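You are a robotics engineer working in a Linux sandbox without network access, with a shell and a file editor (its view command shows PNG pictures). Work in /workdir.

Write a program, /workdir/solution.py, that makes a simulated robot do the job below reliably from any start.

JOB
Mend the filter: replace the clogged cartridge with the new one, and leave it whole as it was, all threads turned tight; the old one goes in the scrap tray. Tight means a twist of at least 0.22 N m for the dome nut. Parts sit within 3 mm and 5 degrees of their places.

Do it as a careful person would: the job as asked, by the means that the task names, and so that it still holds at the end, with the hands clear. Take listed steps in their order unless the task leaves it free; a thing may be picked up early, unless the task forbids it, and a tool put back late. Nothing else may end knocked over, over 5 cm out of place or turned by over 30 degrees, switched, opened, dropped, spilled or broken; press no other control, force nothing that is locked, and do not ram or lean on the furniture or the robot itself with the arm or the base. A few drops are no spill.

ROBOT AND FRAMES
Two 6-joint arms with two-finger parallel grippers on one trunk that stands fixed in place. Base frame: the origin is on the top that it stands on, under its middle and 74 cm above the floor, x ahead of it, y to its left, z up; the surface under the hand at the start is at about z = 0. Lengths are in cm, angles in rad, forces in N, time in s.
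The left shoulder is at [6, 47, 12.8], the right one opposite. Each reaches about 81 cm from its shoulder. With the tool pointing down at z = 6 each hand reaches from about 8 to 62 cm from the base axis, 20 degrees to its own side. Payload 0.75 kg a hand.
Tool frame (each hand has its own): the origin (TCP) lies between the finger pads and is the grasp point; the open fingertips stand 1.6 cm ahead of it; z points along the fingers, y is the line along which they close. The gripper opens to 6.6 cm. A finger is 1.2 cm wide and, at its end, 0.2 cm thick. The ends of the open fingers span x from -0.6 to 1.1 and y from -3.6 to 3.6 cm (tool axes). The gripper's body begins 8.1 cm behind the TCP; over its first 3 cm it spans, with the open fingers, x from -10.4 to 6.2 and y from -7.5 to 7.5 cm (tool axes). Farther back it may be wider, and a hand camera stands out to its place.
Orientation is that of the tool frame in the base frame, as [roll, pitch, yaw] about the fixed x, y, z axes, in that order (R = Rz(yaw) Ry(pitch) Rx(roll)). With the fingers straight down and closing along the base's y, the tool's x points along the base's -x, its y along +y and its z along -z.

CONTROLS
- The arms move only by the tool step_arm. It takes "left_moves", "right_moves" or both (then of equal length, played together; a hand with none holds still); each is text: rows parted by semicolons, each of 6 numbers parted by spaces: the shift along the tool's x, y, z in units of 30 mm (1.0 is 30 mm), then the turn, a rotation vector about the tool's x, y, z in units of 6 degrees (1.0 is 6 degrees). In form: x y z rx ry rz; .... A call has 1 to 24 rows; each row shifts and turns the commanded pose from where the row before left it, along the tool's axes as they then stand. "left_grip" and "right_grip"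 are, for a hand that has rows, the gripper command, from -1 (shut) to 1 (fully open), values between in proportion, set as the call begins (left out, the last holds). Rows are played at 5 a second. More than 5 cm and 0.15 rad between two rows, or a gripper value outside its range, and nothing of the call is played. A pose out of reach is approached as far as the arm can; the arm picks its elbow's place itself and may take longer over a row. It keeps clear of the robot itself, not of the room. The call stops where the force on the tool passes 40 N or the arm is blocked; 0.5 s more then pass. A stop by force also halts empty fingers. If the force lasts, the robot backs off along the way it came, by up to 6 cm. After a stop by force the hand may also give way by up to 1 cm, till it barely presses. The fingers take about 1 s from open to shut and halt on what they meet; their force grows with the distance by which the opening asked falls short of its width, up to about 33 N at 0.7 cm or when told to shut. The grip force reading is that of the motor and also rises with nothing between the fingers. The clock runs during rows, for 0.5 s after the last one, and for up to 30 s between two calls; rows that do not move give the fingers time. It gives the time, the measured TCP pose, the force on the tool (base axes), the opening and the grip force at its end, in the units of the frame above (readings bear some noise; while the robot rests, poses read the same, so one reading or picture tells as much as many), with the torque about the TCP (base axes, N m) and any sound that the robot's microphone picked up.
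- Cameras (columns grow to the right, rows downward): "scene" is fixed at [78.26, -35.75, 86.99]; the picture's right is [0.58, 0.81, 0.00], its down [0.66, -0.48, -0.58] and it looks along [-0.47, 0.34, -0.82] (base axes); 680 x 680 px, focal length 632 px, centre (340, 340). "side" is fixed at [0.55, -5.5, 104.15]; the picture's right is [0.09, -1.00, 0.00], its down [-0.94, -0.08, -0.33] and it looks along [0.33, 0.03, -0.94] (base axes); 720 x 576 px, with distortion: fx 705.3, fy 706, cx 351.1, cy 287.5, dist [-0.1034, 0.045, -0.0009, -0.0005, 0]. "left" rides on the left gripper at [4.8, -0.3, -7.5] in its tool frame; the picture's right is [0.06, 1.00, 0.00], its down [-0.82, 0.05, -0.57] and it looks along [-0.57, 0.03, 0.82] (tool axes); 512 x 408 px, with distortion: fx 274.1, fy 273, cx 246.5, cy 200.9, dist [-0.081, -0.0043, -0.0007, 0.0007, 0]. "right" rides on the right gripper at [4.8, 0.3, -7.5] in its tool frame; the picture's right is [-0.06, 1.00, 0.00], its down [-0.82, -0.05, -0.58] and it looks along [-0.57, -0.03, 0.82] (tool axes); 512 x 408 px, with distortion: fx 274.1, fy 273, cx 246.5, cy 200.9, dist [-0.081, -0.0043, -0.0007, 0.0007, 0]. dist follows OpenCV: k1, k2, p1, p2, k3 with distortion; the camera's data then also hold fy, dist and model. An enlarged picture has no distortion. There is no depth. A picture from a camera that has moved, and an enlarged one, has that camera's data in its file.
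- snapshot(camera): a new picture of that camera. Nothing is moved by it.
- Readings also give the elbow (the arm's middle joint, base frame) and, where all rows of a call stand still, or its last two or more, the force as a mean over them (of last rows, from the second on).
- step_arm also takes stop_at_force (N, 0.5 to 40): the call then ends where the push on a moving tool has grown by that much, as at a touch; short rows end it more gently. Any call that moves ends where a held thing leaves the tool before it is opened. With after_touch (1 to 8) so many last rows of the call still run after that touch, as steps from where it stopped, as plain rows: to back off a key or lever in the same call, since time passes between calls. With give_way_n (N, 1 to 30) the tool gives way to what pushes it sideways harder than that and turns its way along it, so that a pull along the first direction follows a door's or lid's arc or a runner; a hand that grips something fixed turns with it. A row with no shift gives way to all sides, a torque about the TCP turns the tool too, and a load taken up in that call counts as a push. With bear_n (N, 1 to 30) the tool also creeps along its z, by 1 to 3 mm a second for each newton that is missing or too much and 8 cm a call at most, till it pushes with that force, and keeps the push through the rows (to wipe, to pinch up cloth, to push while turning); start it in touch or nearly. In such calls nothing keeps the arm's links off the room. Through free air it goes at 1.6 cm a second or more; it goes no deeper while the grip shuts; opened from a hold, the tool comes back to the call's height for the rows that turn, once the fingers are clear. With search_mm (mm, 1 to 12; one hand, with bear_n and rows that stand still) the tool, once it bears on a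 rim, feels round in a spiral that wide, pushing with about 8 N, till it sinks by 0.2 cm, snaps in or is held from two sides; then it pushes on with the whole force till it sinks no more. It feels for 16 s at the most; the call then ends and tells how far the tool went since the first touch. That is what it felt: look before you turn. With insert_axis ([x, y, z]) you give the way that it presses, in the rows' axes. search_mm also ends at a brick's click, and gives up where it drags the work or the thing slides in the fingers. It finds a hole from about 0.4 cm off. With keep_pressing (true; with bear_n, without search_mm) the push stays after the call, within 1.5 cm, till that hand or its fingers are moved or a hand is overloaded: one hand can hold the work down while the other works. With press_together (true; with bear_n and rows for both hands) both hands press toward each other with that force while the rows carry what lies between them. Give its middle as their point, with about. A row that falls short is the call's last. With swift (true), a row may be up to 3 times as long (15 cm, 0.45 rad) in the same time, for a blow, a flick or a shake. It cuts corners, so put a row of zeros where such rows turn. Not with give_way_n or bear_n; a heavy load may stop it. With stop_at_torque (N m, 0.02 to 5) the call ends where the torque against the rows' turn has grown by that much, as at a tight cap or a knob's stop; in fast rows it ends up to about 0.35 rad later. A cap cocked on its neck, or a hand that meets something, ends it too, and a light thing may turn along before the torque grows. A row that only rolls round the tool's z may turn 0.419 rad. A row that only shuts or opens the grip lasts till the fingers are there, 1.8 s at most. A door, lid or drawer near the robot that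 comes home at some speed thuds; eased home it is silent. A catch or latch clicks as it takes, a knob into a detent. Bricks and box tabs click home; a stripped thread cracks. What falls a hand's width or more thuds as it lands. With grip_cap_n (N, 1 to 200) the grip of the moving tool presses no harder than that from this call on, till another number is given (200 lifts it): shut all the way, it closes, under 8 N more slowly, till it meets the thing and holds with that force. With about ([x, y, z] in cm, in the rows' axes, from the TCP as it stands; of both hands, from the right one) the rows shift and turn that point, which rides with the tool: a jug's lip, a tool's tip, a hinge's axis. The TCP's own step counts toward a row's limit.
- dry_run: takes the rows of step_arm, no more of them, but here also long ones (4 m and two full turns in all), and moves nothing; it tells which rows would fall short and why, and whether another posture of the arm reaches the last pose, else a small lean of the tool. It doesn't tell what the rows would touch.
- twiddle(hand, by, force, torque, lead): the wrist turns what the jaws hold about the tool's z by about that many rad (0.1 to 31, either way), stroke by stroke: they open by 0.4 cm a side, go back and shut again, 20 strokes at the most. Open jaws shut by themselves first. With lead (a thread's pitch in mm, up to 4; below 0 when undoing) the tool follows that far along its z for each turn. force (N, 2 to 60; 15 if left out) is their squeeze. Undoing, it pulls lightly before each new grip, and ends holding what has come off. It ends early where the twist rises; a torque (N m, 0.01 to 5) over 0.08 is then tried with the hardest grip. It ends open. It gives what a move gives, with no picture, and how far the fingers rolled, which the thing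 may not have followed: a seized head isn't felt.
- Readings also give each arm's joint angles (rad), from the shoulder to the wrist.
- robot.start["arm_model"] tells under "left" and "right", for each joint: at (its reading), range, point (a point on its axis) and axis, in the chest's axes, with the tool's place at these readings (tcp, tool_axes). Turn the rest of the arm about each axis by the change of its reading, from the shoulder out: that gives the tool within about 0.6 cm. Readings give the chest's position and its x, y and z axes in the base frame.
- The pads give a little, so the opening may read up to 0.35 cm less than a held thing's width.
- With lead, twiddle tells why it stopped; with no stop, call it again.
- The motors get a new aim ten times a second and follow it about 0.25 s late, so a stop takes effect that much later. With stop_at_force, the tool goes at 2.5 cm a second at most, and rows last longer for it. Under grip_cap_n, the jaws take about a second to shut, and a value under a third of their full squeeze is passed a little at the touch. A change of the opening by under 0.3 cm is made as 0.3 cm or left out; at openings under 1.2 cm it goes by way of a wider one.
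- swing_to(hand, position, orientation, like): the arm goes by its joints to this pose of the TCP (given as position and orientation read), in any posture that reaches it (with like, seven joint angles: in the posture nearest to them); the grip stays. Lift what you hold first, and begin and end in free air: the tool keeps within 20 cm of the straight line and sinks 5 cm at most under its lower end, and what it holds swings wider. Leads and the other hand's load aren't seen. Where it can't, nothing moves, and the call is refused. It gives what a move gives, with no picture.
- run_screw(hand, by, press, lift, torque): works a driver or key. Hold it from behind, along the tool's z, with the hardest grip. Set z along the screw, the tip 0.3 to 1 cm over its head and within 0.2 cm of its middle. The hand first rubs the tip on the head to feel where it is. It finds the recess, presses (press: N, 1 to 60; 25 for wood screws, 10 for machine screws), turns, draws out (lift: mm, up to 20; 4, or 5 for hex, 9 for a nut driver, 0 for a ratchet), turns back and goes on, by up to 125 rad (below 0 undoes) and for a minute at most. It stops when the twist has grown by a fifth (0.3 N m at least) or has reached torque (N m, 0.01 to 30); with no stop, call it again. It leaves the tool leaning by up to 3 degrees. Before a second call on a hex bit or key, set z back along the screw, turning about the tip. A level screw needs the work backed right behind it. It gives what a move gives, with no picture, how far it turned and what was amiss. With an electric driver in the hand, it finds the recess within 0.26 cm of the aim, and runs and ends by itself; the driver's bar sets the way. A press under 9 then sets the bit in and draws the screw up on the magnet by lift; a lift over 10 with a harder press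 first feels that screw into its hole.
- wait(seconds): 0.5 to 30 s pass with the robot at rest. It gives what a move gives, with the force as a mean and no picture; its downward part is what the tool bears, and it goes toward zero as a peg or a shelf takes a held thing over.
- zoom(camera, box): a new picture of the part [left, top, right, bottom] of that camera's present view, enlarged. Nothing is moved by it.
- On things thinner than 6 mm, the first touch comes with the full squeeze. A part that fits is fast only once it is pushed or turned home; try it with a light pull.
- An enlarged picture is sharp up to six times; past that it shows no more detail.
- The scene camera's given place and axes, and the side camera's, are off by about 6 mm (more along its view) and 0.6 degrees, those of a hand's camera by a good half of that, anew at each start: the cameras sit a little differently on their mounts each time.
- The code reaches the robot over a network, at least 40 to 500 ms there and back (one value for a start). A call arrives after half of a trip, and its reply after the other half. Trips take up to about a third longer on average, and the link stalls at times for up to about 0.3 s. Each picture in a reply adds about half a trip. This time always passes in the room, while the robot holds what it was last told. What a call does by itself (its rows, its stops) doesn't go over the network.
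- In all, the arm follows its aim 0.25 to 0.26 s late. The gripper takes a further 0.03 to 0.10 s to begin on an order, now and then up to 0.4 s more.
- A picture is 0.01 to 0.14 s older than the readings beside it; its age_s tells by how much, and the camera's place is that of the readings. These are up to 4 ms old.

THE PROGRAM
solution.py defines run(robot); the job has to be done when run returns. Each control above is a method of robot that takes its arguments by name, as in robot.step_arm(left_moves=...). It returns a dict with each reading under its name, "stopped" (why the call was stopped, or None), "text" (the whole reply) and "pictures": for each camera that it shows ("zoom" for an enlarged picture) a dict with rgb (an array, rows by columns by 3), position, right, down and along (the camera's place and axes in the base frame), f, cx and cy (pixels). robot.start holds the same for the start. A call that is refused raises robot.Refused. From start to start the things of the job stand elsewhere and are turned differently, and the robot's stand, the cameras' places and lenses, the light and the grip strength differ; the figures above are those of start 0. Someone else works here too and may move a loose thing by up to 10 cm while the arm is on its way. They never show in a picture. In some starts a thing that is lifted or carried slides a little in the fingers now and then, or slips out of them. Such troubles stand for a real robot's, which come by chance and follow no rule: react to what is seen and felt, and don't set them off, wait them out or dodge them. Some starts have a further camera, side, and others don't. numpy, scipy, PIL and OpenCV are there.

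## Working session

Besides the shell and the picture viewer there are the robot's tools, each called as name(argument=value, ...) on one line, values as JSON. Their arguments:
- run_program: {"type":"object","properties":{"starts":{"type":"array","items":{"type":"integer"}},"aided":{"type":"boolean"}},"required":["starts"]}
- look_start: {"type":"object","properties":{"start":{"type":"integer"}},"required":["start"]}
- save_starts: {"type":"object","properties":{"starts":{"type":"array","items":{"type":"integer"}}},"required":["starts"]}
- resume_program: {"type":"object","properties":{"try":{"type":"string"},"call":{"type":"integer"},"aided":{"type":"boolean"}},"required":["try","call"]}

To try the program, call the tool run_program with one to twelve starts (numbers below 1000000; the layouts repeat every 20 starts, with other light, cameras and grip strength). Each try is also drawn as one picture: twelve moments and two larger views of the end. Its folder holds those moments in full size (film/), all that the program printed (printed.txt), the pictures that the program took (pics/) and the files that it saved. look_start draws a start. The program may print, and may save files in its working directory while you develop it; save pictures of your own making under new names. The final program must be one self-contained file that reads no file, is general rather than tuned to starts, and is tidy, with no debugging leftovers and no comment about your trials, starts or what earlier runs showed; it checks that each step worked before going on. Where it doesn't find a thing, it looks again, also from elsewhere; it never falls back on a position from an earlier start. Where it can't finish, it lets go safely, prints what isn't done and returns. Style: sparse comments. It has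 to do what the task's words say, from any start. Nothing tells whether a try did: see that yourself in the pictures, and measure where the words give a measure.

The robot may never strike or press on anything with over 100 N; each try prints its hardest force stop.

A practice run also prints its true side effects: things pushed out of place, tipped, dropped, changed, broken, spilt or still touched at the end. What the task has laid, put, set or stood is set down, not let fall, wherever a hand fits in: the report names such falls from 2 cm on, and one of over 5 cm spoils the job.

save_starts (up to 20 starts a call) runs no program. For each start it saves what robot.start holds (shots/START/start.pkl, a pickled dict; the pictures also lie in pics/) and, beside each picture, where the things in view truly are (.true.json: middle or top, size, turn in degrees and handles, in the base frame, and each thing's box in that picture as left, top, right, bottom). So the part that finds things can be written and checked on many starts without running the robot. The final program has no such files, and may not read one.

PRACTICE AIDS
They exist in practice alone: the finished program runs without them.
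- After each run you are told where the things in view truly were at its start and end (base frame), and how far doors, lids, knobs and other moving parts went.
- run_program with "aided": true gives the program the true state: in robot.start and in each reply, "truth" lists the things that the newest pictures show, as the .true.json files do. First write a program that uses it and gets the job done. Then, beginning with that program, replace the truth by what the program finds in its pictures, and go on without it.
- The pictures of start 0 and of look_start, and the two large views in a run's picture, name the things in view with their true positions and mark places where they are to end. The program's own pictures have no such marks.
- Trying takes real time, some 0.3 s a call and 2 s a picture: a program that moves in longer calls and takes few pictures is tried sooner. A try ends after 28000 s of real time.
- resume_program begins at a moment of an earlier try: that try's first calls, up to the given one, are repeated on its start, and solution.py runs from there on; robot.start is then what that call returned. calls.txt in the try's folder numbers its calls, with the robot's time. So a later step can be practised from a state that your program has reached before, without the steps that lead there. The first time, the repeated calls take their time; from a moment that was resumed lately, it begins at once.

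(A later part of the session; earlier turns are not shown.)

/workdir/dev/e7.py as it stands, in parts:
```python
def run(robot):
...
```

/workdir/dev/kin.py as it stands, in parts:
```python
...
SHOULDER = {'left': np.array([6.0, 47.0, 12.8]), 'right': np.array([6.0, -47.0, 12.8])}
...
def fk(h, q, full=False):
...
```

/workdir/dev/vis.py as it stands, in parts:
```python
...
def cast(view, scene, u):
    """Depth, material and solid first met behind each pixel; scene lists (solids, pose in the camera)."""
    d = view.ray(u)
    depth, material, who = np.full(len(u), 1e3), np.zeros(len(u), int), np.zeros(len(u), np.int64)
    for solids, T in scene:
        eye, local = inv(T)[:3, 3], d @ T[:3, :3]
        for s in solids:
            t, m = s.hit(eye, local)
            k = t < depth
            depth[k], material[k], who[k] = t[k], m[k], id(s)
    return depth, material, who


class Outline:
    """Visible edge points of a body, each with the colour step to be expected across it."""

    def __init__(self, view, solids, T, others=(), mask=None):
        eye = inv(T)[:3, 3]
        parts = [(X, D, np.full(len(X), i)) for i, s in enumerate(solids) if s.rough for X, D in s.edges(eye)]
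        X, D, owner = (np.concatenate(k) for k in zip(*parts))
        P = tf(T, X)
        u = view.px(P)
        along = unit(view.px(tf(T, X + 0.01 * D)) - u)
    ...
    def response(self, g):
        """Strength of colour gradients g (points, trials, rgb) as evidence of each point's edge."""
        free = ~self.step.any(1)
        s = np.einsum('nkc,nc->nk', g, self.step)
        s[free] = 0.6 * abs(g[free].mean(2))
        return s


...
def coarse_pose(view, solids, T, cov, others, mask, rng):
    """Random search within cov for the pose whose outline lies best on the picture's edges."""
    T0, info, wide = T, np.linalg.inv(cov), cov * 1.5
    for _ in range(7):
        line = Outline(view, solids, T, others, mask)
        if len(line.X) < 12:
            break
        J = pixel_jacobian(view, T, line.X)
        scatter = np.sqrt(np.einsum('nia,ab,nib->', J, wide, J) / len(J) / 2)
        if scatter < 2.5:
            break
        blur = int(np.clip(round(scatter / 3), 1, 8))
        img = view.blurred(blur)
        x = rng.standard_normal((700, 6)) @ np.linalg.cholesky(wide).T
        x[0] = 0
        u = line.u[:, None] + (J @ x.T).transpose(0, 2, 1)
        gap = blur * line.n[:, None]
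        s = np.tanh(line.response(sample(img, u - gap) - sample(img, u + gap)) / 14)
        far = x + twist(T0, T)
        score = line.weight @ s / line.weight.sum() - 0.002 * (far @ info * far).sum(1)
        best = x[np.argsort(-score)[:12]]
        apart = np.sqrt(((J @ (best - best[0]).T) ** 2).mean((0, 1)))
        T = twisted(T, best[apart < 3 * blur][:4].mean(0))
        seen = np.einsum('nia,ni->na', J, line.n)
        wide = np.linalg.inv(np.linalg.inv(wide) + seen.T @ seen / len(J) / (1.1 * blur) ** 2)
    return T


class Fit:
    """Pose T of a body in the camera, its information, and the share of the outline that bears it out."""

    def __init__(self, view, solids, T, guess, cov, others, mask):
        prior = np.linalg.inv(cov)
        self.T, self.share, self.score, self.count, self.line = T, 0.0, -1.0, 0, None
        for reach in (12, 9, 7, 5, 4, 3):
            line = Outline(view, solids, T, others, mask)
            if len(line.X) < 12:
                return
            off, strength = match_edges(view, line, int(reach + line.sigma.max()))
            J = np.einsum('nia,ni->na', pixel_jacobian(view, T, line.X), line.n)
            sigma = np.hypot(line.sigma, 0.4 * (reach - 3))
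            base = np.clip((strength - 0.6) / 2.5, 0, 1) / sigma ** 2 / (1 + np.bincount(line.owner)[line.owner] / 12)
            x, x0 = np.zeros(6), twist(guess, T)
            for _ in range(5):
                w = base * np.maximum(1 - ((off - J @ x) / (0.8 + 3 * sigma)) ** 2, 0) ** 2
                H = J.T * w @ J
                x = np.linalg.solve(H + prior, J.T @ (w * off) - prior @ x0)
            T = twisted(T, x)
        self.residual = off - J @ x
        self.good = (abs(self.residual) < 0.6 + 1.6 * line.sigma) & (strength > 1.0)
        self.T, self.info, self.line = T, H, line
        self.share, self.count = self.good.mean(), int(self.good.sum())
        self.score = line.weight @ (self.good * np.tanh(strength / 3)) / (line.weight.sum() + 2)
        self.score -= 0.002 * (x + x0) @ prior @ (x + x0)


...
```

```bash
cd /workdir && cat > /tmp/e.py <<'E'
exec(open('dev/kin.py').read()); np.set_printoptions(precision=1,suppress=True,linewidth=220)
R=[pickle.load(open(f'runs/011_start{s}/out.pkl','rb')) for s in (28,34)]
f=lambda v:' '.join('%4d'%round(x) for x in v)
q0=R[0][0]
for i,(a,b) in enumerate(zip(R[0][1],R[1][1])):
    if a[0]=='far' or (a[0][0]=='z' and i>100): continue
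    print('%-6s'%a[0],f(a[1]*1e3),'|',f(a[2]*1e3),' xyz',f((fk('right',q0+a[2])-fk('right',q0))[:3,3]*10),'|',f(b[2]*1e3),' xyz',f((fk('right',q0+b[2])-fk('right',q0))[:3,3]*10))
E
python3 /tmp/e.py
```

```text
stair     0    0    0    0    0    0 |   -3    5    9    9   -7   -6  xyz   -1    0   -6 |   -3    7    9    5   -9   -2  xyz    0   -1   -6
stair     1    4   -2    1    1    1 |   -3    5   10    9   -7   -6  xyz   -1    0   -6 |   -1    7   12    4  -12   -2  xyz    0    0   -7
stair     1    7   -5    2    2    2 |   -3    8   10    9   -7   -6  xyz   -1    0   -8 |   -1   10   12    7  -12   -2  xyz    0    1   -9
stair     2   11   -7    3    4    3 |   -3   19    7   11   -4   -6  xyz    0    0  -12 |   -1   13   12    7  -12   -2  xyz    0    1  -10
stair     2   14  -10    4    5    4 |   -3   22    5   11   -4   -6  xyz    1    0  -13 |    0   13   12    7  -12   -1  xyz    0    1  -10
stair     3   18  -12    4    6    4 |   -3   24    5   11   -4   -6  xyz    1    0  -14 |    0   22    9   11   -9   -1  xyz    0    2  -14
stair     4   22  -14    5    7    5 |   -1   27    5   11   -5   -2  xyz    1    2  -15 |    0   24    9   11   -9   -1  xyz    0    2  -15
stair     4   25  -17    6    8    6 |    0   31    5   11   -7    1  xyz    1    2  -17 |    0   27    9   11   -9   -1  xyz    1    2  -17
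stair     5   29  -19    7   10    7 |    0   33    3    9   -7    3  xyz    2    2  -17 |    2   31    7   11   -9   -1  xyz    1    3  -18
stair     5   32  -22    8   11    8 |    0   38    0   14   -7    3  xyz    3    3  -19 |    2   34    3   11   -9   -1  xyz    2    4  -18
stair     6   36  -24    9   12    9 |    0   40   -2   14   -5    3  xyz    3    3  -19 |    2   38    3   11   -9    1  xyz    2    4  -20
stair     5   32  -22    8   11    8 |    0   40   -4   14   -5    5  xyz    3    3  -19 |    2   40    0   11   -7    3  xyz    3    4  -20
stair     5   29  -19    7   10    7 |    0   41   -4   14   -5    5  xyz    3    3  -19 |    4   40   -2   11   -4    3  xyz    2    5  -19
stair     4   25  -17    6    8    6 |    0   41   -4   14   -2    5  xyz    3    3  -19 |    4   40   -2   11   -2    3  xyz    2    4  -20
stair     4   22  -14    5    7    5 |    0   41   -2   12   -5    3  xyz    3    3  -20 |    2   40   -2   12    0    1  xyz    2    3  -20
stair     3   18  -12    4    6    4 |    0   40    0   12   -5    1  xyz    2    3  -20 |    2   40   -2   11   -4    1  xyz    2    4  -19
stair     2   14  -10    4    5    4 |    0   40    0   12   -5   -1  xyz    2    3  -20 |    2   40   -2   11   -4    1  xyz    2    4  -19
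stair     2   11   -7    3    4    3 |    0   40    0   12   -5   -2  xyz    2    3  -20 |    2   40   -2   11   -4    1  xyz    2    4  -19
stair     1    7   -5    2    2    2 |    0   40    0    7   -5   -2  xyz    3    2  -20 |    2   38    0   11   -4    1  xyz    2    3  -19
stair     1    4   -2    1    1    1 |    0   34    3    7   -5   -2  xyz    2    2  -18 |    2   34    3    2   -4    1  xyz    2    2  -18
stair     0    0    0    0    0    0 |    0   29    9    5   -7   -1  xyz    1    1  -18 |    2   34    3    2   -4    1  xyz    2    2  -18
stair    -1   -4    2   -1   -1   -1 |    0   29    9    5   -7   -1  xyz    1    1  -18 |    2   29    3    4   -4   -1  xyz    1    2  -16
stair    -1   -7    5   -2   -2   -2 |    0   24   10    5   -7   -9  xyz    0    1  -15 |    0   29    5    4   -5   -2  xyz    1    1  -16
stair    -2  -11    7   -3   -4   -3 |   -1   24   10    7   -9  -13  xyz    1    1  -15 |    0   19   17    4  -18   -7  xyz    0    1  -15
stair    -2  -14   10   -4   -5   -4 |   -1   20   12    7   -9  -13  xyz    0    1  -14 |   -1   19   17    4  -18   -9  xyz    0    1  -15
stair    -3  -18   12   -4   -6   -4 |   -1   17   14    7   -9  -14  xyz   -1    0  -13 |   -1   13   19    4  -18  -11  xyz    0    0  -12
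stair    -4  -22   14   -5   -7   -5 |   -3   12   16    7  -11  -14  xyz   -1   -1  -12 |   -1   12   19    4  -18  -13  xyz    0    0  -12
stair    -4  -25   17   -6   -8   -6 |   -3    7   21    7  -14  -14  xyz   -2   -1  -11 |   -1    5   24   -3  -18  -13  xyz   -1   -1  -10
stair    -5  -29   19   -7  -10   -7 |   -5    3   21    7  -14  -16  xyz   -2   -2   -9 |   -1    5   26   -3  -18  -13  xyz   -2   -1  -11
stair    -5  -32   22   -8  -11   -8 |   -7    0   28    7  -19  -16  xyz   -2   -3  -10 |   -1    5   26   -3  -18  -13  xyz   -2   -1  -11
stair    -6  -36   24   -9  -12   -9 |   -7   -2   28    7  -19  -16  xyz   -2   -3   -9 |   -1   -6   31   -7  -23  -13  xyz   -3   -2   -7
stair    -5  -32   22   -8  -11   -8 |   -7   -2   28    7  -19  -16  xyz   -2   -3   -9 |   -1   -6   35   -7  -25  -13  xyz   -3   -2   -8
stair    -5  -29   19   -7  -10   -7 |   -7   -2   28    4  -19  -16  xyz   -2   -3   -8 |   -1   -7   35   -5  -19  -11  xyz   -4   -2   -8
stair    -4  -25   17   -6   -8   -6 |   -7   -2   28    4  -19  -16  xyz   -2   -3   -8 |   -1   -7   31   -5  -19  -11  xyz   -3   -2   -7
stair    -4  -22   14   -5   -7   -5 |   -7   -4   30    2  -21  -16  xyz   -2   -4   -8 |   -1   -7   31   -5  -19  -11  xyz   -3   -2   -7
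stair    -3  -18   12   -4   -6   -4 |   -7   -4   30    0  -19  -13  xyz   -3   -4   -8 |   -1   -7   30   -5  -19   -7  xyz   -3   -2   -6
stair    -2  -14   10   -4   -5   -4 |   -7   -4   28    0  -18  -13  xyz   -2   -4   -7 |   -1   -7   30   -3  -16   -7  xyz   -4   -2   -7
stair    -2  -11    7   -3   -4   -3 |   -7   -4   28    0  -18  -13  xyz   -2   -4   -7 |   -1   -7   30   -3  -16   -7  xyz   -4   -2   -7
stair    -1   -7    5   -2   -2   -2 |   -7    0   23    7  -14  -13  xyz   -2   -3   -8 |   -1    0   23    5  -14   -9  xyz   -3    0   -8
stair    -1   -4    2   -1   -1   -1 |   -7    0   23    7  -14  -13  xyz   -2   -3   -8 |   -1    0   23    5  -14   -9  xyz   -3    0   -8
stair     0    0    0    0    0    0 |   -3    3   23    7  -14  -11  xyz   -2   -1  -10 |   -3    3   23    5  -14   -9  xyz   -2   -1   -9
stair     1    4   -2    1    1    1 |   -3    5   21    7  -14   -7  xyz   -2   -1  -10 |   -3    7   21    5  -16   -9  xyz   -1   -1  -10
stair     1    7   -5    2    2    2 |   -3    7   21    5  -14   -4  xyz   -2   -1  -11 |   -3   12   19    5  -16   -9  xyz   -1   -1  -12
stair     2   11   -7    3    4    3 |   -3   12   19   12  -14   -4  xyz   -1    0  -13 |   -1   12   19    5  -16   -9  xyz   -1    0  -12
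stair     2   14  -10    4    5    4 |   -3   19   10    9   -7   -4  xyz    0    0  -13 |   -1   19   12    9  -11   -4  xyz    0    1  -14
fast      0    0    0    0    0    0 |    2   33    0    9   -2   -6  xyz    1    3  -17 |    2   27    9    4   -4   -2  xyz    0    2  -17
rest      0    0    0    0    0    0 |    2   31    0    9   -2   -7  xyz    1    3  -16 |    0   26   14    4   -9   -2  xyz    0    1  -18
slow      0    0    0    0    0    0 |    4   27    9    4   -5    1  xyz    0    3  -17 |    4   31    7    4   -7   -1  xyz    1    3  -18
roll      0    0    0    0    0    0 |    2   27    9    7   -9   -9  xyz    1    2  -17 |    2   27    7    5   -7  -11  xyz    1    2  -16
dith      0    0    0    0    0    0 |    0   17   16    5  -12   -4  xyz   -1    1  -14 |    0   17   14    9   -7   -7  xyz   -1    1  -14
slow      0    0    0    0    0    0 |    4   33    0   12    2   -2  xyz    0    4  -17 |    4   29    9    4   -5    3  xyz    0    3  -18
dith1     0    0    0    0    0    0 |    2   17    9    5   -5   -1  xyz   -1    2  -12 |    2   15   12    4   -5   -2  xyz   -1    1  -12
slow      0    0    0    0    0    0 |    4   33    3    7   -2   -2  xyz    1    3  -18 |    4   33   -2    5    0   -2  xyz    2    3  -16
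grip      0    0    0    0    0    0 |    4   29    7    7   -2   -2  xyz    0    3  -17 |    4   29    5    5   -7   -2  xyz    1    3  -16
grip      0    0    0    0    0    0 |    4   27    5    7    0   -2  xyz    0    3  -16 |    4   29    5    5   -4   -2  xyz    1    3  -16
grip      0    0    0    0    0    0 |    4   27    5    7    2   -2  xyz   -1    3  -16 |    4   29    5    7   -2   -2  xyz    0    3  -17
grip      0    0    0    0    0    0 |    4   29    5    7    2   -2  xyz   -1    3  -17 |    4   29    5    0   -2   -1  xyz    0    2  -16
fast      0    0    0    0    0    0 |    0    7   17    4   -7   -4  xyz   -2    0  -10 |    2    3   21    2  -11   -1  xyz   -3    1   -9
rest      0    0    0    0    0    0 |    0    8   16    4   -7   -4  xyz   -2    0  -10 |    2    5   19    2  -11   -1  xyz   -2    1   -9
slow      0    0    0    0    0    0 |   -1    3   21    4   -7    1  xyz   -3   -1   -9 |    0    7   14    2   -5   -4  xyz   -2    0   -9
roll      0    0    0    0    0    0 |    0    7   17    5   -7   -2  xyz   -2    0  -10 |    0    7   14    5   -7   -9  xyz   -2    0   -9
dith      0    0    0    0    0    0 |    0   17   14    5   -7   -2  xyz   -1    0  -14 |   -1   19   10    9   -9   -7  xyz    0    1  -13
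slow      0    0    0    0    0    0 |   -1    3   23    5  -14   -4  xyz   -3    0   -9 |   -3    5   19    9  -14   -9  xyz   -2    0   -9
dith1     0    0    0    0    0    0 |   -1   19   10    5   -9   -4  xyz    0    0  -13 |    0   17   12    4  -12   -2  xyz    0    1  -12
slow      0    0    0    0    0    0 |   -5    1   24    5  -14  -11  xyz   -2   -2   -9 |   -3    7   21    2  -12   -6  xyz   -2   -2  -11
grip      0    0    0    0    0    0 |   -5    5   17   11  -12  -13  xyz   -1   -1   -9 |   -3    8   16    2  -11   -6  xyz   -1   -1   -9
grip      0    0    0    0    0    0 |   -5    7   17   11  -11  -13  xyz   -1   -1  -10 |   -3    8   16    4   -5   -7  xyz   -2   -2  -10
grip      0    0    0    0    0    0 |   -5    7   17   11  -11  -13  xyz   -1   -1  -10 |   -3    8   14    4   -4   -7  xyz   -2   -2   -9
grip      0    0    0    0    0    0 |   -5    7   17   11  -11  -13  xyz   -1   -1  -10 |   -3    8   14   -2   -4   -6  xyz   -1   -2   -9
z0        0    0    0    0    0    0 |   -5    7   17   11  -11  -13  xyz   -1   -1  -10 |   -3    8   14   -2   -4   -6  xyz   -1   -2   -9
z1        0   -2  -11    2   12   -4 |   -5    7   10   11    0  -13  xyz   -2   -2   -8 |   -1    8    9    4   -4   -6  xyz   -1    0   -7
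z2        0   -3  -22    4   25   -8 |   -5    7   -2   11   12  -13  xyz   -1   -2   -4 |   -1    8   -4    5   10   -7  xyz    0    0   -4
z3        0   -5  -34    6   37  -11 |   -5    7  -12   12   23  -18  xyz   -1   -2   -1 |   -1    8  -14    7   23  -13  xyz   -1    0   -1
z4        0   -6  -46    8   50  -15 |   -3    7  -25   12   37  -18  xyz   -1   -1    3 |   -1    8  -26    9   35  -13  xyz    0    0    3
z5        0   -7  -58   10   63  -19 |   -3    7  -38   14   49  -21  xyz    0   -1    6 |   -1    8  -35    9   45  -16  xyz    0   -1    5
z6        0   -8  -70   12   75  -23 |   -3    7  -52   18   64  -30  xyz    0   -1   10 |   -1    8  -45   12   57  -20  xyz    0    0    8
z7        0   -8  -82   14   88  -26 |   -3    7  -63   19   73  -34  xyz    0    0   14 |   -1    8  -59   14   71  -23  xyz    0    0   12
z8        0   -9  -95   15  101  -30 |   -3    7  -77   21   89  -37  xyz    0    0   18 |   -1    8  -72   16   84  -28  xyz    0    0   16
z9        0   -9 -108   17  114  -33 |   -3    7  -91   23  101  -39  xyz    1    0   22 |   -1    8  -89   18  101  -32  xyz    0    0   21
z10       0   -9 -121   19  126  -37 |   -3    7 -100   25  113  -42  xyz    0    0   25 |   -1    8 -105   19  113  -35  xyz    1    0   26
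z9        0   -9 -108   17  114  -33 |   -3    7 -101   25  108  -44  xyz    1    0   25 |   -1    8 -105   21  108  -37  xyz    2    1   27
z8        0   -9  -95   15  101  -30 |   -3    7  -89   25   96  -42  xyz    1    0   22 |   -1    8  -89   21   96  -34  xyz    1    1   21
z7        0   -8  -82   14   88  -26 |   -3    7  -77   25   84  -39  xyz    1    1   18 |   -1    7  -77   19   80  -32  xyz    1    1   19
z6        0   -8  -70   12   75  -23 |   -3    7  -63   23   70  -35  xyz    1    0   14 |   -1    7  -65   18   70  -27  xyz    1    1   15
z5        0   -7  -58   10   63  -19 |   -3    7  -58   21   61  -34  xyz    1    1   13 |   -1    7  -51   16   56  -23  xyz    1    1   11
z4        0   -6  -46    8   50  -15 |   -3    7  -44   19   47  -27  xyz    1    0    9 |   -1    7  -40   12   44  -18  xyz    1    0    8
z3        0   -5  -34    6   37  -11 |   -3    7  -28   18   33  -23  xyz    0    0    4 |   -1    7  -28   12   31  -16  xyz    1    1    4
z2        0   -3  -22    4   25   -8 |   -3    7  -18   16   17  -21  xyz    1    1    1 |   -1    7  -16   11   16  -14  xyz    1    1    1
z1        0   -2  -11    2   12   -4 |   -3    7   -5   12    5  -14  xyz    0    0   -3 |   -1    7   -7    7    5   -9  xyz    1    1   -2
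z0        0    0    0    0    0    0 |   -3    7    5   11   -7  -13  xyz    0    0   -5 |   -1    7    5    5   -7   -7  xyz    0    0   -5
z-1       0    2   11   -2  -12    4 |   -3    8   14    9  -18   -9  xyz    0    0   -8 |   -1    8   19    4  -23   -2  xyz    0    1  -10
z-2       0    4   22   -5  -25    8 |   -3   10   28    5  -32   -2  xyz    0    0  -13 |   -1   10   30    0  -33    3  xyz    0    0  -14
z-3       0    6   32   -7  -37   12 |   -3   12   37    5  -44   -2  xyz    0    0  -17 |   -1   12   37   -2  -45    6  xyz    0    0  -16
```

```bash
cd /workdir && cat dev/e4.py | head -40; cat > /tmp/e.py <<'E'
exec(open('dev/kin.py').read()); import json,glob
L={}
for s in range(20):
    S=pickle.load(open(f'shots/{s}/start.pkl','rb')); T={}
    for f in glob.glob(f'shots/{s}/pics/*.true.json'):
        for t in json.load(open(f))['things']: T[t['name']]=t
    L[s]=T; F=np.array(T['filter head']['centre'][:2])
    print(s,'F',F,'dL %.1f dR %.1f'%tuple(np.linalg.norm(F-SHOULDER[h][:2]) for h in SHOULDER),'new',T['new cartridge']['centre'][:2],'tray',T['scrap tray']['centre'][:2],'leaf',T['filter leaflet']['centre'][:2],T['filter leaflet']['yaw'],np.round(S['left_position']),np.round(S['right_position']),'side' in S['pictures'],np.round(S['pictures']['scene']['position']))
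pickle.dump(L,open('my/layouts.pkl','wb')); print([k for k in S]); print({k:v for k,v in S['pictures']['left'].items() if k!='rgb'})
E
python3 /tmp/e.py
```

```text
def run(robot):
    b=Bot(robot); T={t['name']:t for t in robot.start['truth']}
    for h in SHOULDER: b.cmd[h]=pose(tool(0,0),b.cmd[h][:3,3]+[0,0,0.85])
    F=np.array(T['filter head']['centre'][:2]+[0])
    b.joint('left',pose(tool(0,0),[24,50,32]))
    h='right'; d=F-SHOULDER[h]; az=np.arctan2(d[1],d[0])
    R=tool(az-2.8,0)
    b.joint(h,pose(R,F+[0,0,24])); b.grip(h,4.6)
    b.go(h,pose(R,F+[0,0,19]))
    b.go(h,pose(R,F+[0,0,16.6])); b.show('at',h); b.snap(h)
    def roll(a,n,dz=0,**kw):
        A=b.cmd[h]
        b.play(h,[A@pose(rv([0,0,a*k/n]),[0,0,-dz*k/n]) for k in range(1,n+1)],**kw)
    for i in range(10):
        t0=time.time()
        b.grip(h,0); b.show('grip',h)
        if i==0:
            for k in range(5): roll(-0.08,1); b.show('brk',h); b.tr('nut','head')
            roll(-5.2,13)
        else: roll(-5.6,14)
        b.show('turned',h); b.tr('nut','dome','head')
        roll(0,2,1.0); b.show('pull',h); b.tr('nut','head')
        if b.truth['dome nut']['centre'][2]>15.4+0.1*(i+1)+0.25: break
        roll(0,2,-0.9); b.show('back',h)
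        b.grip(h,4.6); roll(5.6,14); print(time.time()-t0)
    roll(0,3,4.0); b.show('up',h); b.tr('nut'); b.snap(h); b.snap(h,'z',[130,0,370,230])
    b.save()
0 F [36.6 -4.2] dL 59.6 dR 52.6 new [33.8, 13.0] tray [37.0, -33.3] leaf [58.0, 17.3] -93.0 [28.  8. 29.] [ 29. -20.  29.] True [ 78. -36.  87.]
1 F [31.5 -1.8] dL 55.1 dR 51.9 new [27.0, 18.9] tray [30.9, -21.3] leaf [54.0, 30.7] -91.0 [27. 10. 29.] [ 30. -18.  29.] True [-12. -45.  82.]
2 F [29.3  1.9] dL 50.8 dR 54.2 new [26.6, 25.5] tray [29.6, -16.9] leaf [51.1, 30.9] -84.0 [31. 17. 29.] [28. -8. 29.] True [-10. -38.  83.]
3 F [34.6  0. ] dL 55.0 dR 55.0 new [33.5, 20.9] tray [39.0, -21.4] leaf [52.2, 33.5] -97.0 [26. 12. 29.] [27. -9. 29.] True [11. 74. 84.]
4 F [36.7  3.1] dL 53.6 dR 58.8 new [32.9, 20.2] tray [31.9, -23.0] leaf [59.6, 29.0] -92.0 [31. 18. 29.] [ 26. -12.  29.] True [79. 90. 97.]
5 F [22.   1.5] dL 48.2 dR 51.1 new [17.0, 18.6] tray [16.3, -25.4] leaf [43.8, 30.3] -93.0 [26. 12. 29.] [ 27. -10.  29.] True [-64. -96. 127.]
6 F [35.3  1. ] dL 54.5 dR 56.2 new [31.6, 15.5] tray [35.5, -30.8] leaf [58.8, 23.0] -90.0 [26. 12. 29.] [ 31. -17.  29.] True [-12. -63. 120.]
7 F [37.7  5.6] dL 52.1 dR 61.4 new [32.5, 23.4] tray [31.1, -22.6] leaf [58.5, 30.6] -89.0 [26. 12. 29.] [28. -8. 29.] True [ 7. 69. 82.]
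8 F [25.5  2. ] dL 49.0 dR 52.7 new [20.7, 24.9] tray [30.4, -20.8] leaf [43.8, 37.4] -84.0 [30. 19. 29.] [28. -7. 29.] True [ -35. -102.  134.]
9 F [31.4  5.7] dL 48.5 dR 58.5 new [26.8, 22.8] tray [30.0, -25.6] leaf [52.9, 31.8] -86.0 [26. 12. 29.] [ 27. -11.  29.] True [-38.  58. 117.]
10 F [26.9 12.8] dL 40.1 dR 63.3 new [21.7, 27.0] tray [23.3, -21.2] leaf [47.8, 30.2] -95.0 [28. 31. 34.] [ 30. -47.  32.] True [-15.  52.  94.]
11 F [30.5  1.7] dL 51.5 dR 54.5 new [27.2, 23.5] tray [29.1, -17.9] leaf [51.3, 31.0] -91.0 [30. 18. 29.] [28. -8. 29.] True [-17. -42.  78.]
12 F [38.4  2.6] dL 55.0 dR 59.2 new [33.6, 22.9] tray [36.0, -24.0] leaf [58.4, 24.2] -92.0 [27. 10. 29.] [ 26. -12.  29.] True [ 7. 61. 82.]
13 F [19.8  1.5] dL 47.5 dR 50.4 new [15.6, 27.1] tray [21.7, -20.6] leaf [40.7, 35.2] -86.0 [29. 20. 33.] [28. -6. 29.] True [-39.  65. 122.]
14 F [20.9  2.8] dL 46.6 dR 52.0 new [17.8, 17.6] tray [23.6, -31.0] leaf [40.8, 23.8] -84.0 [26. 12. 29.] [ 26. -12.  29.] True [-59.  84. 141.]
15 F [36.6  4.4] dL 52.5 dR 59.8 new [31.0, 22.3] tray [38.8, -26.0] leaf [57.8, 26.6] -94.0 [30. 19. 29.] [28. -8. 29.] True [59. 58. 85.]
16 F [37.1  0.3] dL 56.1 dR 56.6 new [31.7, 23.5] tray [38.4, -21.9] leaf [59.1, 32.4] -90.0 [27. 10. 32.] [ 31. -16.  29.] True [-15.  87. 109.]
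17 F [31.5 -8.2] dL 60.8 dR 46.4 new [27.1, 14.2] tray [30.1, -31.6] leaf [53.4, 21.9] -87.0 [40. 47. 29.] [ 32. -27.  29.] True [-6. 52. 96.]
18 F [36.1 -0.3] dL 56.1 dR 55.6 new [31.1, 13.7] tray [40.9, -27.5] leaf [55.1, 24.2] -88.0 [27. 11. 31.] [ 30. -18.  29.] True [-39. -87.  80.]
19 F [33.4  4.5] dL 50.6 dR 58.3 new [27.7, 25.1] tray [34.8, -18.0] leaf [46.6, 37.0] -88.0 [31. 17. 29.] [28. -9. 29.] True [-14. -44.  81.]
['stopped', 'text', 't', 'left_position', 'left_orientation', 'left_ft_force', 'left_ft_torque', 'left_opening', 'left_gripper_force', 'left_joint angles', 'left_elbow', 'right_position', 'right_orientation', 'right_ft_force', 'right_ft_torque', 'right_opening', 'right_gripper_force', 'right_joint angles', 'right_elbow', 'chest position', 'chest axes', 'pictures', 'arm_model']
{'position': array([26.06, 16.95, 36.7 ]), 'right': array([-0.0566,  0.9984,  0.0113]), 'down': array([0.8224, 0.0402, 0.5675]), 'along': array([ 0.5661,  0.0414, -0.8233]), 'f': 274.1, 'cx': 246.5, 'cy': 200.9, 'fy': 273.0, 'dist': array([-0.081 , -0.0043, -0.0007,  0.0007,  0.    ]), 'model': 'radial', 'age_s': 0.12}
```

```bash
mkdir -p /workdir/src && cd /workdir/src && cat > 1_geom.py <<'E'
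"""Replace the filter's cartridge: take off nut, dome and disc, swap the cartridge, and build it up again.

Known outlines are fitted to the pictures. One Kalman filter holds where the things stand and how far the
arms' readings and the cameras' mounts are off, so each look also calibrates the arm that took it.
"""
import cv2
import numpy as np
from scipy.spatial import ConvexHull
from scipy.spatial.transform import Rotation


class Setback(Exception):
    """A step did not come off."""


# ---------------------------------------------------------------- poses and kinematics (cm, rad)

UP = np.array([0.0, 0.0, 1.0])
UPPER_ARM, FOREARM, WRIST = 30.59, 30.0, 19.97
REACH = 59.9
SHOULDER = {'left': np.array([6.0, 47.0, 12.8]), 'right': np.array([6.0, -47.0, 12.8])}
JOINT_SIGN = {'left': np.array([-1, 1, 1, -1, 1, -1]), 'right': np.ones(6)}
FLANGE = np.array([[0, 0, 1.0], [0, 1, 0], [-1, 0, 0]])


def rot(v):
    return Rotation.from_rotvec(v).as_matrix()


def rotvec(R):
    return Rotation.from_matrix(R).as_rotvec()


def norm(v):
    return np.linalg.norm(v, axis=-1)


def unit(v):
    return v / (norm(v)[..., None] + 1e-12)


def pose(R=np.eye(3), p=(0, 0, 0)):
    T = np.eye(4)
    T[:3, :3], T[:3, 3] = R, p
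    return T


def inv(T):
    return pose(T[:3, :3].T, -T[:3, :3].T @ T[:3, 3])


def apply(T, X):
    return X @ T[:3, :3].T + T[:3, 3]


def raised(T, by):
    return pose(p=by * UP) @ T


def twisted(T, x):
    """T shifted by x[:3] and turned by x[3:] in its own axes."""
    return T @ pose(rot(x[3:]), x[:3])


def twist(A, B):
    D = inv(A) @ B
    return np.r_[D[:3, 3], rotvec(D[:3, :3])]


def swing(a, b):
    """The least rotation that takes direction a to b."""
    return rot(unit(np.cross(a, b)) * np.arccos(np.clip(a @ b, -1, 1)))


def bearing(v):
    return np.arctan2(v[1], v[0])


def heading(angle):
    return np.array([np.cos(angle), np.sin(angle), 0.0])


def pointing(towards, lean, roll=0.0):
    """Fingers down, leaning out towards a bearing; at roll 0 the hand camera is on the near side."""
    return rot(towards * UP) @ rot([0, -lean, 0]) @ np.diag([-1.0, 1, -1]) @ rot(roll * UP)


def forward(side, q):
    waist = rot(q[0] * UP)
    elbow = SHOULDER[side] + UPPER_ARM * (waist @ rot([0, q[1] - 1.3751, 0]))[:, 0]
    fore = waist @ rot([0, q[1] + q[2] - np.pi / 2, 0])
    hand = fore @ Rotation.from_euler('XYX', q[3:]).as_matrix()
    return pose(hand @ FLANGE, elbow + FOREARM * fore[:, 0] + WRIST * hand[:, 0])


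def stretch(side, T):
    return T[:3, 3] - WRIST * T[:3, 2] - SHOULDER[side]


def inverse(side, T):
    d = stretch(side, T)
    bend = np.arccos(np.clip((d @ d - UPPER_ARM ** 2 - FOREARM ** 2) / (2 * UPPER_ARM * FOREARM), -0.97, 0.985))
    rise = np.arcsin(d[2] / norm(d)) + np.arctan2(FOREARM * np.sin(bend), UPPER_ARM + FOREARM * np.cos(bend))
    shoulder, elbow = 1.3751 - rise, np.pi / 2 - 1.3751 + bend
    fore = rot(bearing(d) * UP) @ rot([0, bend - rise, 0])
    wrist = Rotation.from_matrix(fore.T @ T[:3, :3] @ FLANGE.T).as_euler('XYX')
    return np.r_[bearing(d), shoulder, elbow, wrist]


def within_reach(side, T):
    """T, leaning out as far as it takes for the wrist to get there."""
    lean = rot(0.005 * unit(np.cross(T[:3, 3] - SHOULDER[side], UP)))
    for _ in range(200):
        if norm(stretch(side, T)) <= REACH:
            return T
        T = pose(lean @ T[:3, :3], T[:3, 3])
    raise Setback('it is out of reach')


E
cat > 2_vis.py <<'E'
# ---------------------------------------------------------------- shapes

COLOUR = dict(table=(110, 110, 110), plate=(80, 80, 80), label=(195, 190, 182), brass=(140, 105, 45),
              blue=(50, 80, 135), nut=(52, 52, 52), white=(190, 188, 185), tan=(140, 108, 76), paper=(110, 106, 98),
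              dirt=(70, 52, 42), bore=(18, 18, 18), steel=(105, 105, 108), red=(140, 40, 35), finger=(36, 36, 36))
MATERIAL = {name: i for i, name in enumerate(COLOUR)}
PALETTE = np.array(list(COLOUR.values()), float)


def segment(a, b, n):
    a, b = np.asarray(a, float), np.asarray(b, float)
    return a + (np.arange(n)[:, None] + 1) / (n + 1) * (b - a), np.tile(unit(b - a), (n, 1))


def circle(r, z, n):
    a = np.arange(n) * 2 * np.pi / n
    return np.c_[r * np.cos(a), r * np.sin(a), np.full(n, z)], np.c_[-np.sin(a), np.cos(a), np.zeros(n)]


class Tube:
    """Tube along z; rough is how far its outline may stray, None if it only hides things."""
    clear = False

    def __init__(self, r, z0, z1, material, rough=0.01, bore=0.0, lining='bore', frame=np.eye(4)):
        self.r, self.z0, self.z1, self.rough, self.bore, self.frame = r, z0, z1, rough, bore, frame
        self.material, self.lining = MATERIAL[material], MATERIAL[lining]

    def hit(self, eye, d):
        eye, d = apply(self.frame, eye), d @ self.frame[:3, :3].T
        a, b = d[:, 0] ** 2 + d[:, 1] ** 2 + 1e-12, d[:, :2] @ eye[:2]

        def span(r):
            root = b * b - a * (eye[:2] @ eye[:2] - r * r)
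            half = np.where(root > 0, np.sqrt(abs(root)) / a, -1e6)
            return -b / a - half, -b / a + half
        ends = (np.array([[self.z0], [self.z1]]) - eye[2]) / (d[:, 2] + 1e-12)
        near, far = span(self.r)
        near, far = np.maximum(near, ends.min(0)), np.minimum(far, ends.max(0))
        enter, leave = span(self.bore)
        inside = (enter < near) & (near < leave)
        t = np.where(inside, leave, near)
        return np.where((t < far) & (t > 0), t, np.inf), np.where(inside, self.lining, self.material)

    def edges(self, eye):
        out = [circle(r, z, 97 if r > 1 else 41) for r in (self.r, self.bore) if r for z in (self.z0, self.z1)]
        return out + self.flanks(eye)

    def flanks(self, eye):
        if norm(eye[:2]) < 1.02 * self.r:
            return []
        feet = [self.r * heading(bearing(eye) + s * np.arccos(self.r / norm(eye[:2]))) for s in (-1, 1)]
        return [segment(p + self.z0 * UP, p + self.z1 * UP, int(2 + 2.5 * (self.z1 - self.z0))) for p in feet]


class Rim:
    """Round edge of something clear, which hides nothing."""
    clear = True

    def __init__(self, r, z, rough):
        self.r, self.z, self.rough = r, z, rough

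    def edges(self, eye):
        return [circle(self.r, self.z, 97 if self.r > 1 else 41)]


class Hull:
    """Convex solid; pairs are the corners between which its telling edges run."""
    clear = False

    def __init__(self, corners, pairs, material, rough=0.01):
        self.corners, self.pairs, self.material, self.rough = np.array(corners), pairs, MATERIAL[material], rough
        self.planes = ConvexHull(self.corners).equations

    def hit(self, eye, d):
        rate = d @ self.planes[:, :3].T + 1e-12
        t = -(self.planes[:, :3] @ eye + self.planes[:, 3]) / rate
        near, far = np.where(rate < 0, t, -np.inf).max(1), np.where(rate > 0, t, np.inf).min(1)
        return np.where((near < far) & (near > 0), near, np.inf), np.full(len(d), self.material)

    def edges(self, eye):
        return [segment(a, b, int(7 + 1.6 * norm(b - a))) for a, b in self.corners[np.array(self.pairs)]]


def slab(xs, ys, zs, material, rough=0.01, pairs=((1, 3), (3, 7), (7, 5), (5, 1)), yaw=0.0):
    corners = np.array([[x, y, z] for x in xs for y in ys for z in zs]) @ rot(yaw * UP).T
    return Hull(corners, pairs, material, rough)


def head_shape(z=0.0, play=0.0):
    barb = pose(rot([0, np.pi / 2, 0])) @ pose(p=-2.4 * UP)
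    return [slab((-8.52, 8.52), (-6, 6), (0, 0.75), 'plate', 0.08),
            slab((-4.04, 4.04), (-5.67, -3.83), (0.8099, 0.81), 'label'),
            Tube(3.37, 0.9, 4.03, 'brass', 0.04), Tube(2.45, 3.9, 4.8, 'brass', None),
            Tube(1.3, -4.9, 4.9, 'brass', None, frame=barb), Tube(0.9, -7.9, 7.9, 'brass', None, frame=barb)]


def cartridge_shape(cap, pleats):
    return lambda z=0.0, play=0.0: [Tube(1.89, z, z + 0.6, cap, 0.01 + play, 0.6),
                                    Tube(1.83, z + 0.6, z + 7.4, pleats, 0.06 + play, 0.6),
                                    Tube(1.89, z + 7.4, z + 8, cap, 0.01 + 2 * play, 0.6)]


def disc_shape(z=0.0, play=0.0):
    return [Tube(2.335, z, z + 1.2, 'blue', 0.01 + 0.5 * play, 0.38)]


def dome_shape(z=0.0, play=0.0):
    if play:
        return [Tube(2.8, z, z + 0.9, 'blue', None, 2.55, 'blue')]
    return [Tube(2.8, z, z + 0.9, 'blue', 0.02, 2.7, 'blue'),
            Rim(2.78, z + 10.3, 0.03), Rim(2.55, z, 0.03), Rim(0.45, z + 10.4, 0.02)]


def nut_shape(z=0.0, play=0.0):
    return [Tube(1.63, z + 0.4, z + 1.47, 'nut', 0.05, 0.31), Tube(0.32, z, z + 0.41, 'bore', None)]


def tray_shape(z=0.0, play=0.0):
    walls = [slab((6.3, 6.75), (-5.3, 5.3), (0, 3.5), 'red', 0.25, ((5, 7), (4, 6)), k * np.pi / 2) for k in range(4)]
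    return walls + [slab((-6.4, 6.4), (-6.4, 6.4), (0, 0.39), 'red', None)]


def fingers_shape(opening):
    corners = np.array([[1.33, 1.7, -1.5], [0.8, 0.165, 1.6], [0.8, -0.01, 1.6], [-0.21, -0.01, 1.6],
                        [-1.33, 0.3, -1.5], [1.33, 0.3, -1.5], [-1.33, 1.7, -1.5], [-0.21, 0.165, 1.6]])
    return [Hull((corners + [0, opening / 2, 0]) * [1, s, 1], ((0, 1), (2, 3), (3, 4)), 'finger') for s in (-1, 1)]


ROD = Tube(0.3, 4.8, 15.45, 'steel', 0.02)
ROD_TOP = 15.9


# ---------------------------------------------------------------- fitting outlines to pictures

class View:
    """A picture with its pinhole model; mask marks what the fingers hide."""

    def __init__(self, picture):
        self.f = np.array([picture['f'], picture.get('fy', picture['f'])])
        self.c = np.array([picture['cx'], picture['cy']]) - 0.5
        rgb = np.ascontiguousarray(picture['rgb'])
        if picture.get('dist') is not None:
            K = np.array([[self.f[0], 0, self.c[0]], [0, self.f[1], self.c[1]], [0, 0, 1]])
            rgb = cv2.undistort(rgb, K, np.array(picture['dist'], float))
        self.size = np.array(rgb.shape[1::-1])
        self.img, self.blurs = cv2.GaussianBlur(rgb.astype(np.float32), (0, 0), 0.9), {}
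        self.mask = np.zeros(rgb.shape[:2], np.uint8)
        axes = np.c_[picture['right'], picture['down'], picture['along']]
        self.place = pose(Rotation.from_matrix(axes).as_matrix(), picture['position'])

    def blurred(self, width):
        if width not in self.blurs:
            self.blurs[width] = cv2.GaussianBlur(self.img, (0, 0), width)
        return self.blurs[width]

    def pixel(self, X):
        return X[..., :2] / np.maximum(X[..., 2:], 0.5) * self.f + self.c

    def ray(self, u):
        return np.concatenate([(u - self.c) / self.f, np.ones(u.shape[:-1] + (1,))], -1)

    def shows(self, u):
        k = np.clip(u, 0, self.size - 1).astype(int)
        return np.all((u > 4) & (u < self.size - 5), -1) & (self.mask[k[..., 1], k[..., 0]] == 0)


def sample(img, u):
    u = u.astype(np.float32)
    return cv2.remap(img, u[..., 0], u[..., 1], cv2.INTER_LINEAR, borderMode=cv2.BORDER_REPLICATE)


def cast(view, scene, u):
    """Depth, material and solid first met behind each pixel; scene lists (solids, pose in the camera)."""
    d = view.ray(u)
    depth, material, who = np.full(len(u), 1e3), np.zeros(len(u), int), np.zeros(len(u), np.int64)
    for solids, T in scene:
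        eye, local = inv(T)[:3, 3], d @ T[:3, :3]
        for s in solids:
            if not s.clear:
                t, m = s.hit(eye, local)
                k = t < depth
                depth[k], material[k], who[k] = t[k], m[k], id(s)
    return depth, material, who


class Outline:
    """Visible edge points of a body, each with the colour step to be expected across it."""

    def __init__(self, view, solids, T, others):
        eye = inv(T)[:3, 3]
        parts = [(X, D, np.full(len(X), i)) for i, s in enumerate(solids) if s.rough for X, D in s.edges(eye)]
        X, D, owner = (np.concatenate(k) for k in zip(*parts))
        P = apply(T, X)
        u = view.pixel(P)
        along = unit(view.pixel(apply(T, X + 0.01 * D)) - u)
        n = np.c_[along[:, 1], -along[:, 0]]
        ok = view.shows(u) & (P[:, 2] > 2)
        X, owner, z, u, n = X[ok], owner[ok], P[ok, 2], u[ok], n[ok]
        probes = np.concatenate([u + k * n for k in (-0.05, 0.05, -2.5, 2.5, -9, 9)])
        depth, material, who = (a.reshape(6, -1) for a in cast(view, [(solids, T), *others], probes))
        ok = ((who[:2] == np.array([id(s) for s in solids])[owner]) & (abs(depth[:2] - z) < 0.3)).any(0)
        ok &= material[0] != material[1]
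        ok |= np.array([s.clear for s in solids])[owner] & (material[0] == material[1])
        ok &= (depth[:2].min(0) > z - 0.3) & (material[:2] == material[2:4]).all(0)
        ok &= (material[:2] == MATERIAL['label']).any(0) | (material[4:] != MATERIAL['label']).all(0)
        a, b = PALETTE[material[0, ok]], PALETTE[material[1, ok]]
        grey_a, grey_b = a.mean(1, keepdims=True), b.mean(1, keepdims=True)
        hue = (a - grey_a) - (b - grey_b)
        tinted = norm(hue)[:, None] > 30
        shade = np.sign(grey_a - grey_b) * (abs(np.log(grey_a / grey_b)) > 0.5)
        self.step = tinted * unit(hue) * 1.2 + shade * np.where(tinted, 0.06, 1 / 3)
        self.X, self.n, self.u, self.owner = X[ok], n[ok], u[ok], owner[ok]
        rough = np.array([s.rough or 0 for s in solids])[self.owner]
        rough[(material[:2, ok] == MATERIAL['nut']).any(0) & (material[:2, ok] == MATERIAL['bore']).any(0)] = 0.01
        self.sigma = np.hypot(0.5, rough * view.f[0] / z[ok])
        self.crowd = np.bincount(self.owner, minlength=1)[self.owner]
        self.weight = np.where(self.step.any(1), 1, 0.5) / np.sqrt(self.crowd + 20)

    def response(self, g):
        """Strength of colour gradients g (points, trials, rgb) as evidence of each point's edge."""
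        either = ~self.step.any(1)
        s = np.einsum('nkc,nc->nk', g, self.step)
        s[either] = 0.6 * abs(g[either].mean(2))
        return s

    def match(self, view, reach):
        """Offset in pixels from each point to the best edge across it, and that edge's strength."""
        k = np.arange(-reach - 2, reach + 3)
        along = np.c_[-self.n[:, 1], self.n[:, 0]]
        grid = self.u[:, None] + k[:, None] * self.n[:, None]
        profile = sum(sample(view.img, grid + o * along[:, None]) for o in (-1.5, 0, 1.5)) / 3
        s = self.response((profile[:, :-2] - profile[:, 2:]) / 2)
        peaks = s[:, 1:-1] * ((s[:, 1:-1] >= s[:, :-2]) & (s[:, 1:-1] > s[:, 2:]))
        i, r = np.argmax(np.sqrt(np.maximum(peaks, 0)) * (1 - 0.45 * abs(k[2:-2]) / reach), 1), np.arange(len(s))
        a, b, c = s[r, i], s[r, i + 1], s[r, i + 2]
        return k[i + 2] + np.clip(0.5 * (a - c) / (a - 2 * b + c - 1e-9), -1, 1), peaks[r, i]

    def jacobian(self, view, T):
        P = apply(T, self.X)
        J = np.zeros((len(P), 2, 3))
        J[:, 0, 0], J[:, 1, 1], J[:, :, 2] = 1, 1, -P[:, :2] / P[:, 2:]
        J = J * (view.f / P[:, 2:])[:, :, None] @ T[:3, :3]
        return np.concatenate([J, np.cross(self.X[:, None], J)], 2)


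def rough_pose(view, solids, guess, cov, others, rng):
    """Random search within cov for the pose whose outline lies best on the picture's edges."""
    T, prior, wide = guess, np.linalg.inv(cov), cov * 1.5
    for _ in range(7):
        line = Outline(view, solids, T, others)
        if len(line.X) < 12:
            break
        J = line.jacobian(view, T)
        scatter = np.sqrt((J @ wide * J).sum() / len(J) / 2)
        if scatter < 2.5:
            break
        blur = int(np.clip(round(scatter / 3), 1, 8))
        img = view.blurred(blur)
        x = rng.standard_normal((700, 6)) @ np.linalg.cholesky(wide).T
        x[0] = 0
        u, gap = line.u[:, None] + (J @ x.T).transpose(0, 2, 1), blur * line.n[:, None]
        s = np.tanh(line.response(sample(img, u - gap) - sample(img, u + gap)) / 14)
        far = x + twist(guess, T)
        best = x[np.argsort(0.002 * (far @ prior * far).sum(1) - line.weight @ s / line.weight.sum())[:12]]
        apart = np.sqrt(((J @ (best - best[0]).T) ** 2).mean((0, 1)))
        T = twisted(T, best[apart < 3 * blur][:4].mean(0))
        seen = np.einsum('nia,ni->na', J, line.n)
        wide = np.linalg.inv(np.linalg.inv(wide) + seen.T @ seen / len(J) / (1.1 * blur) ** 2)
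    return T


class Fit:
    """Pose T of a body in the camera, its information, and the share of the outline that bears it out."""

    def __init__(self, view, solids, T, guess, cov, others):
        prior = np.linalg.inv(cov)
        self.T, self.share, self.score, self.count, self.line = T, 0.0, -1.0, 0, None
        for reach in (12, 9, 7, 5, 4, 3):
            line = Outline(view, solids, T, others)
            if len(line.X) < 12:
                return
            off, strength = line.match(view, int(reach + line.sigma.max()))
            J = np.einsum('nia,ni->na', line.jacobian(view, T), line.n)
            sigma = np.hypot(line.sigma, 0.4 * (reach - 3))
            trust = np.clip((strength - 0.6) / 2.5, 0, 1) / sigma ** 2 / (1 + line.crowd / 12)
            x, x0 = np.zeros(6), twist(guess, T)
            for _ in range(5):
                w = trust * np.maximum(1 - ((off - J @ x) / (0.8 + 3 * sigma)) ** 2, 0) ** 2
                self.info = J.T * w @ J
                x = np.linalg.solve(self.info + prior, J.T @ (w * off) - prior @ x0)
            T = twisted(T, x)
        self.good = (abs(off - J @ x) < 0.6 + 1.6 * line.sigma) & (strength > 1.0)
        self.T, self.line, self.share, self.count = T, line, self.good.mean(), int(self.good.sum())
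        self.score = line.weight @ (self.good * np.tanh(strength / 3)) / (line.weight.sum() + 2)
        self.score -= 0.002 * (x + x0) @ prior @ (x + x0)


def best_fit(view, solids, guess, cov, others=()):
    rng = np.random.default_rng(0)
    starts = [guess] + [rough_pose(view, solids, guess, cov, others, rng) for _ in range(3)]
    return max((Fit(view, solids, T, guess, cov, others) for T in starts), key=lambda fit: fit.score)


def spread(shift, turn, at=0.0):
    """Covariance of a pose that is unsure by shift and turn about the height at on its axis."""
    A = np.eye(6)
    A[0, 4], A[1, 3] = -at, at
    return A @ np.diag(np.r_[np.ones(3) * shift, np.ones(3) * turn] ** 2) @ A.T


E
```

```text
(no output)
```

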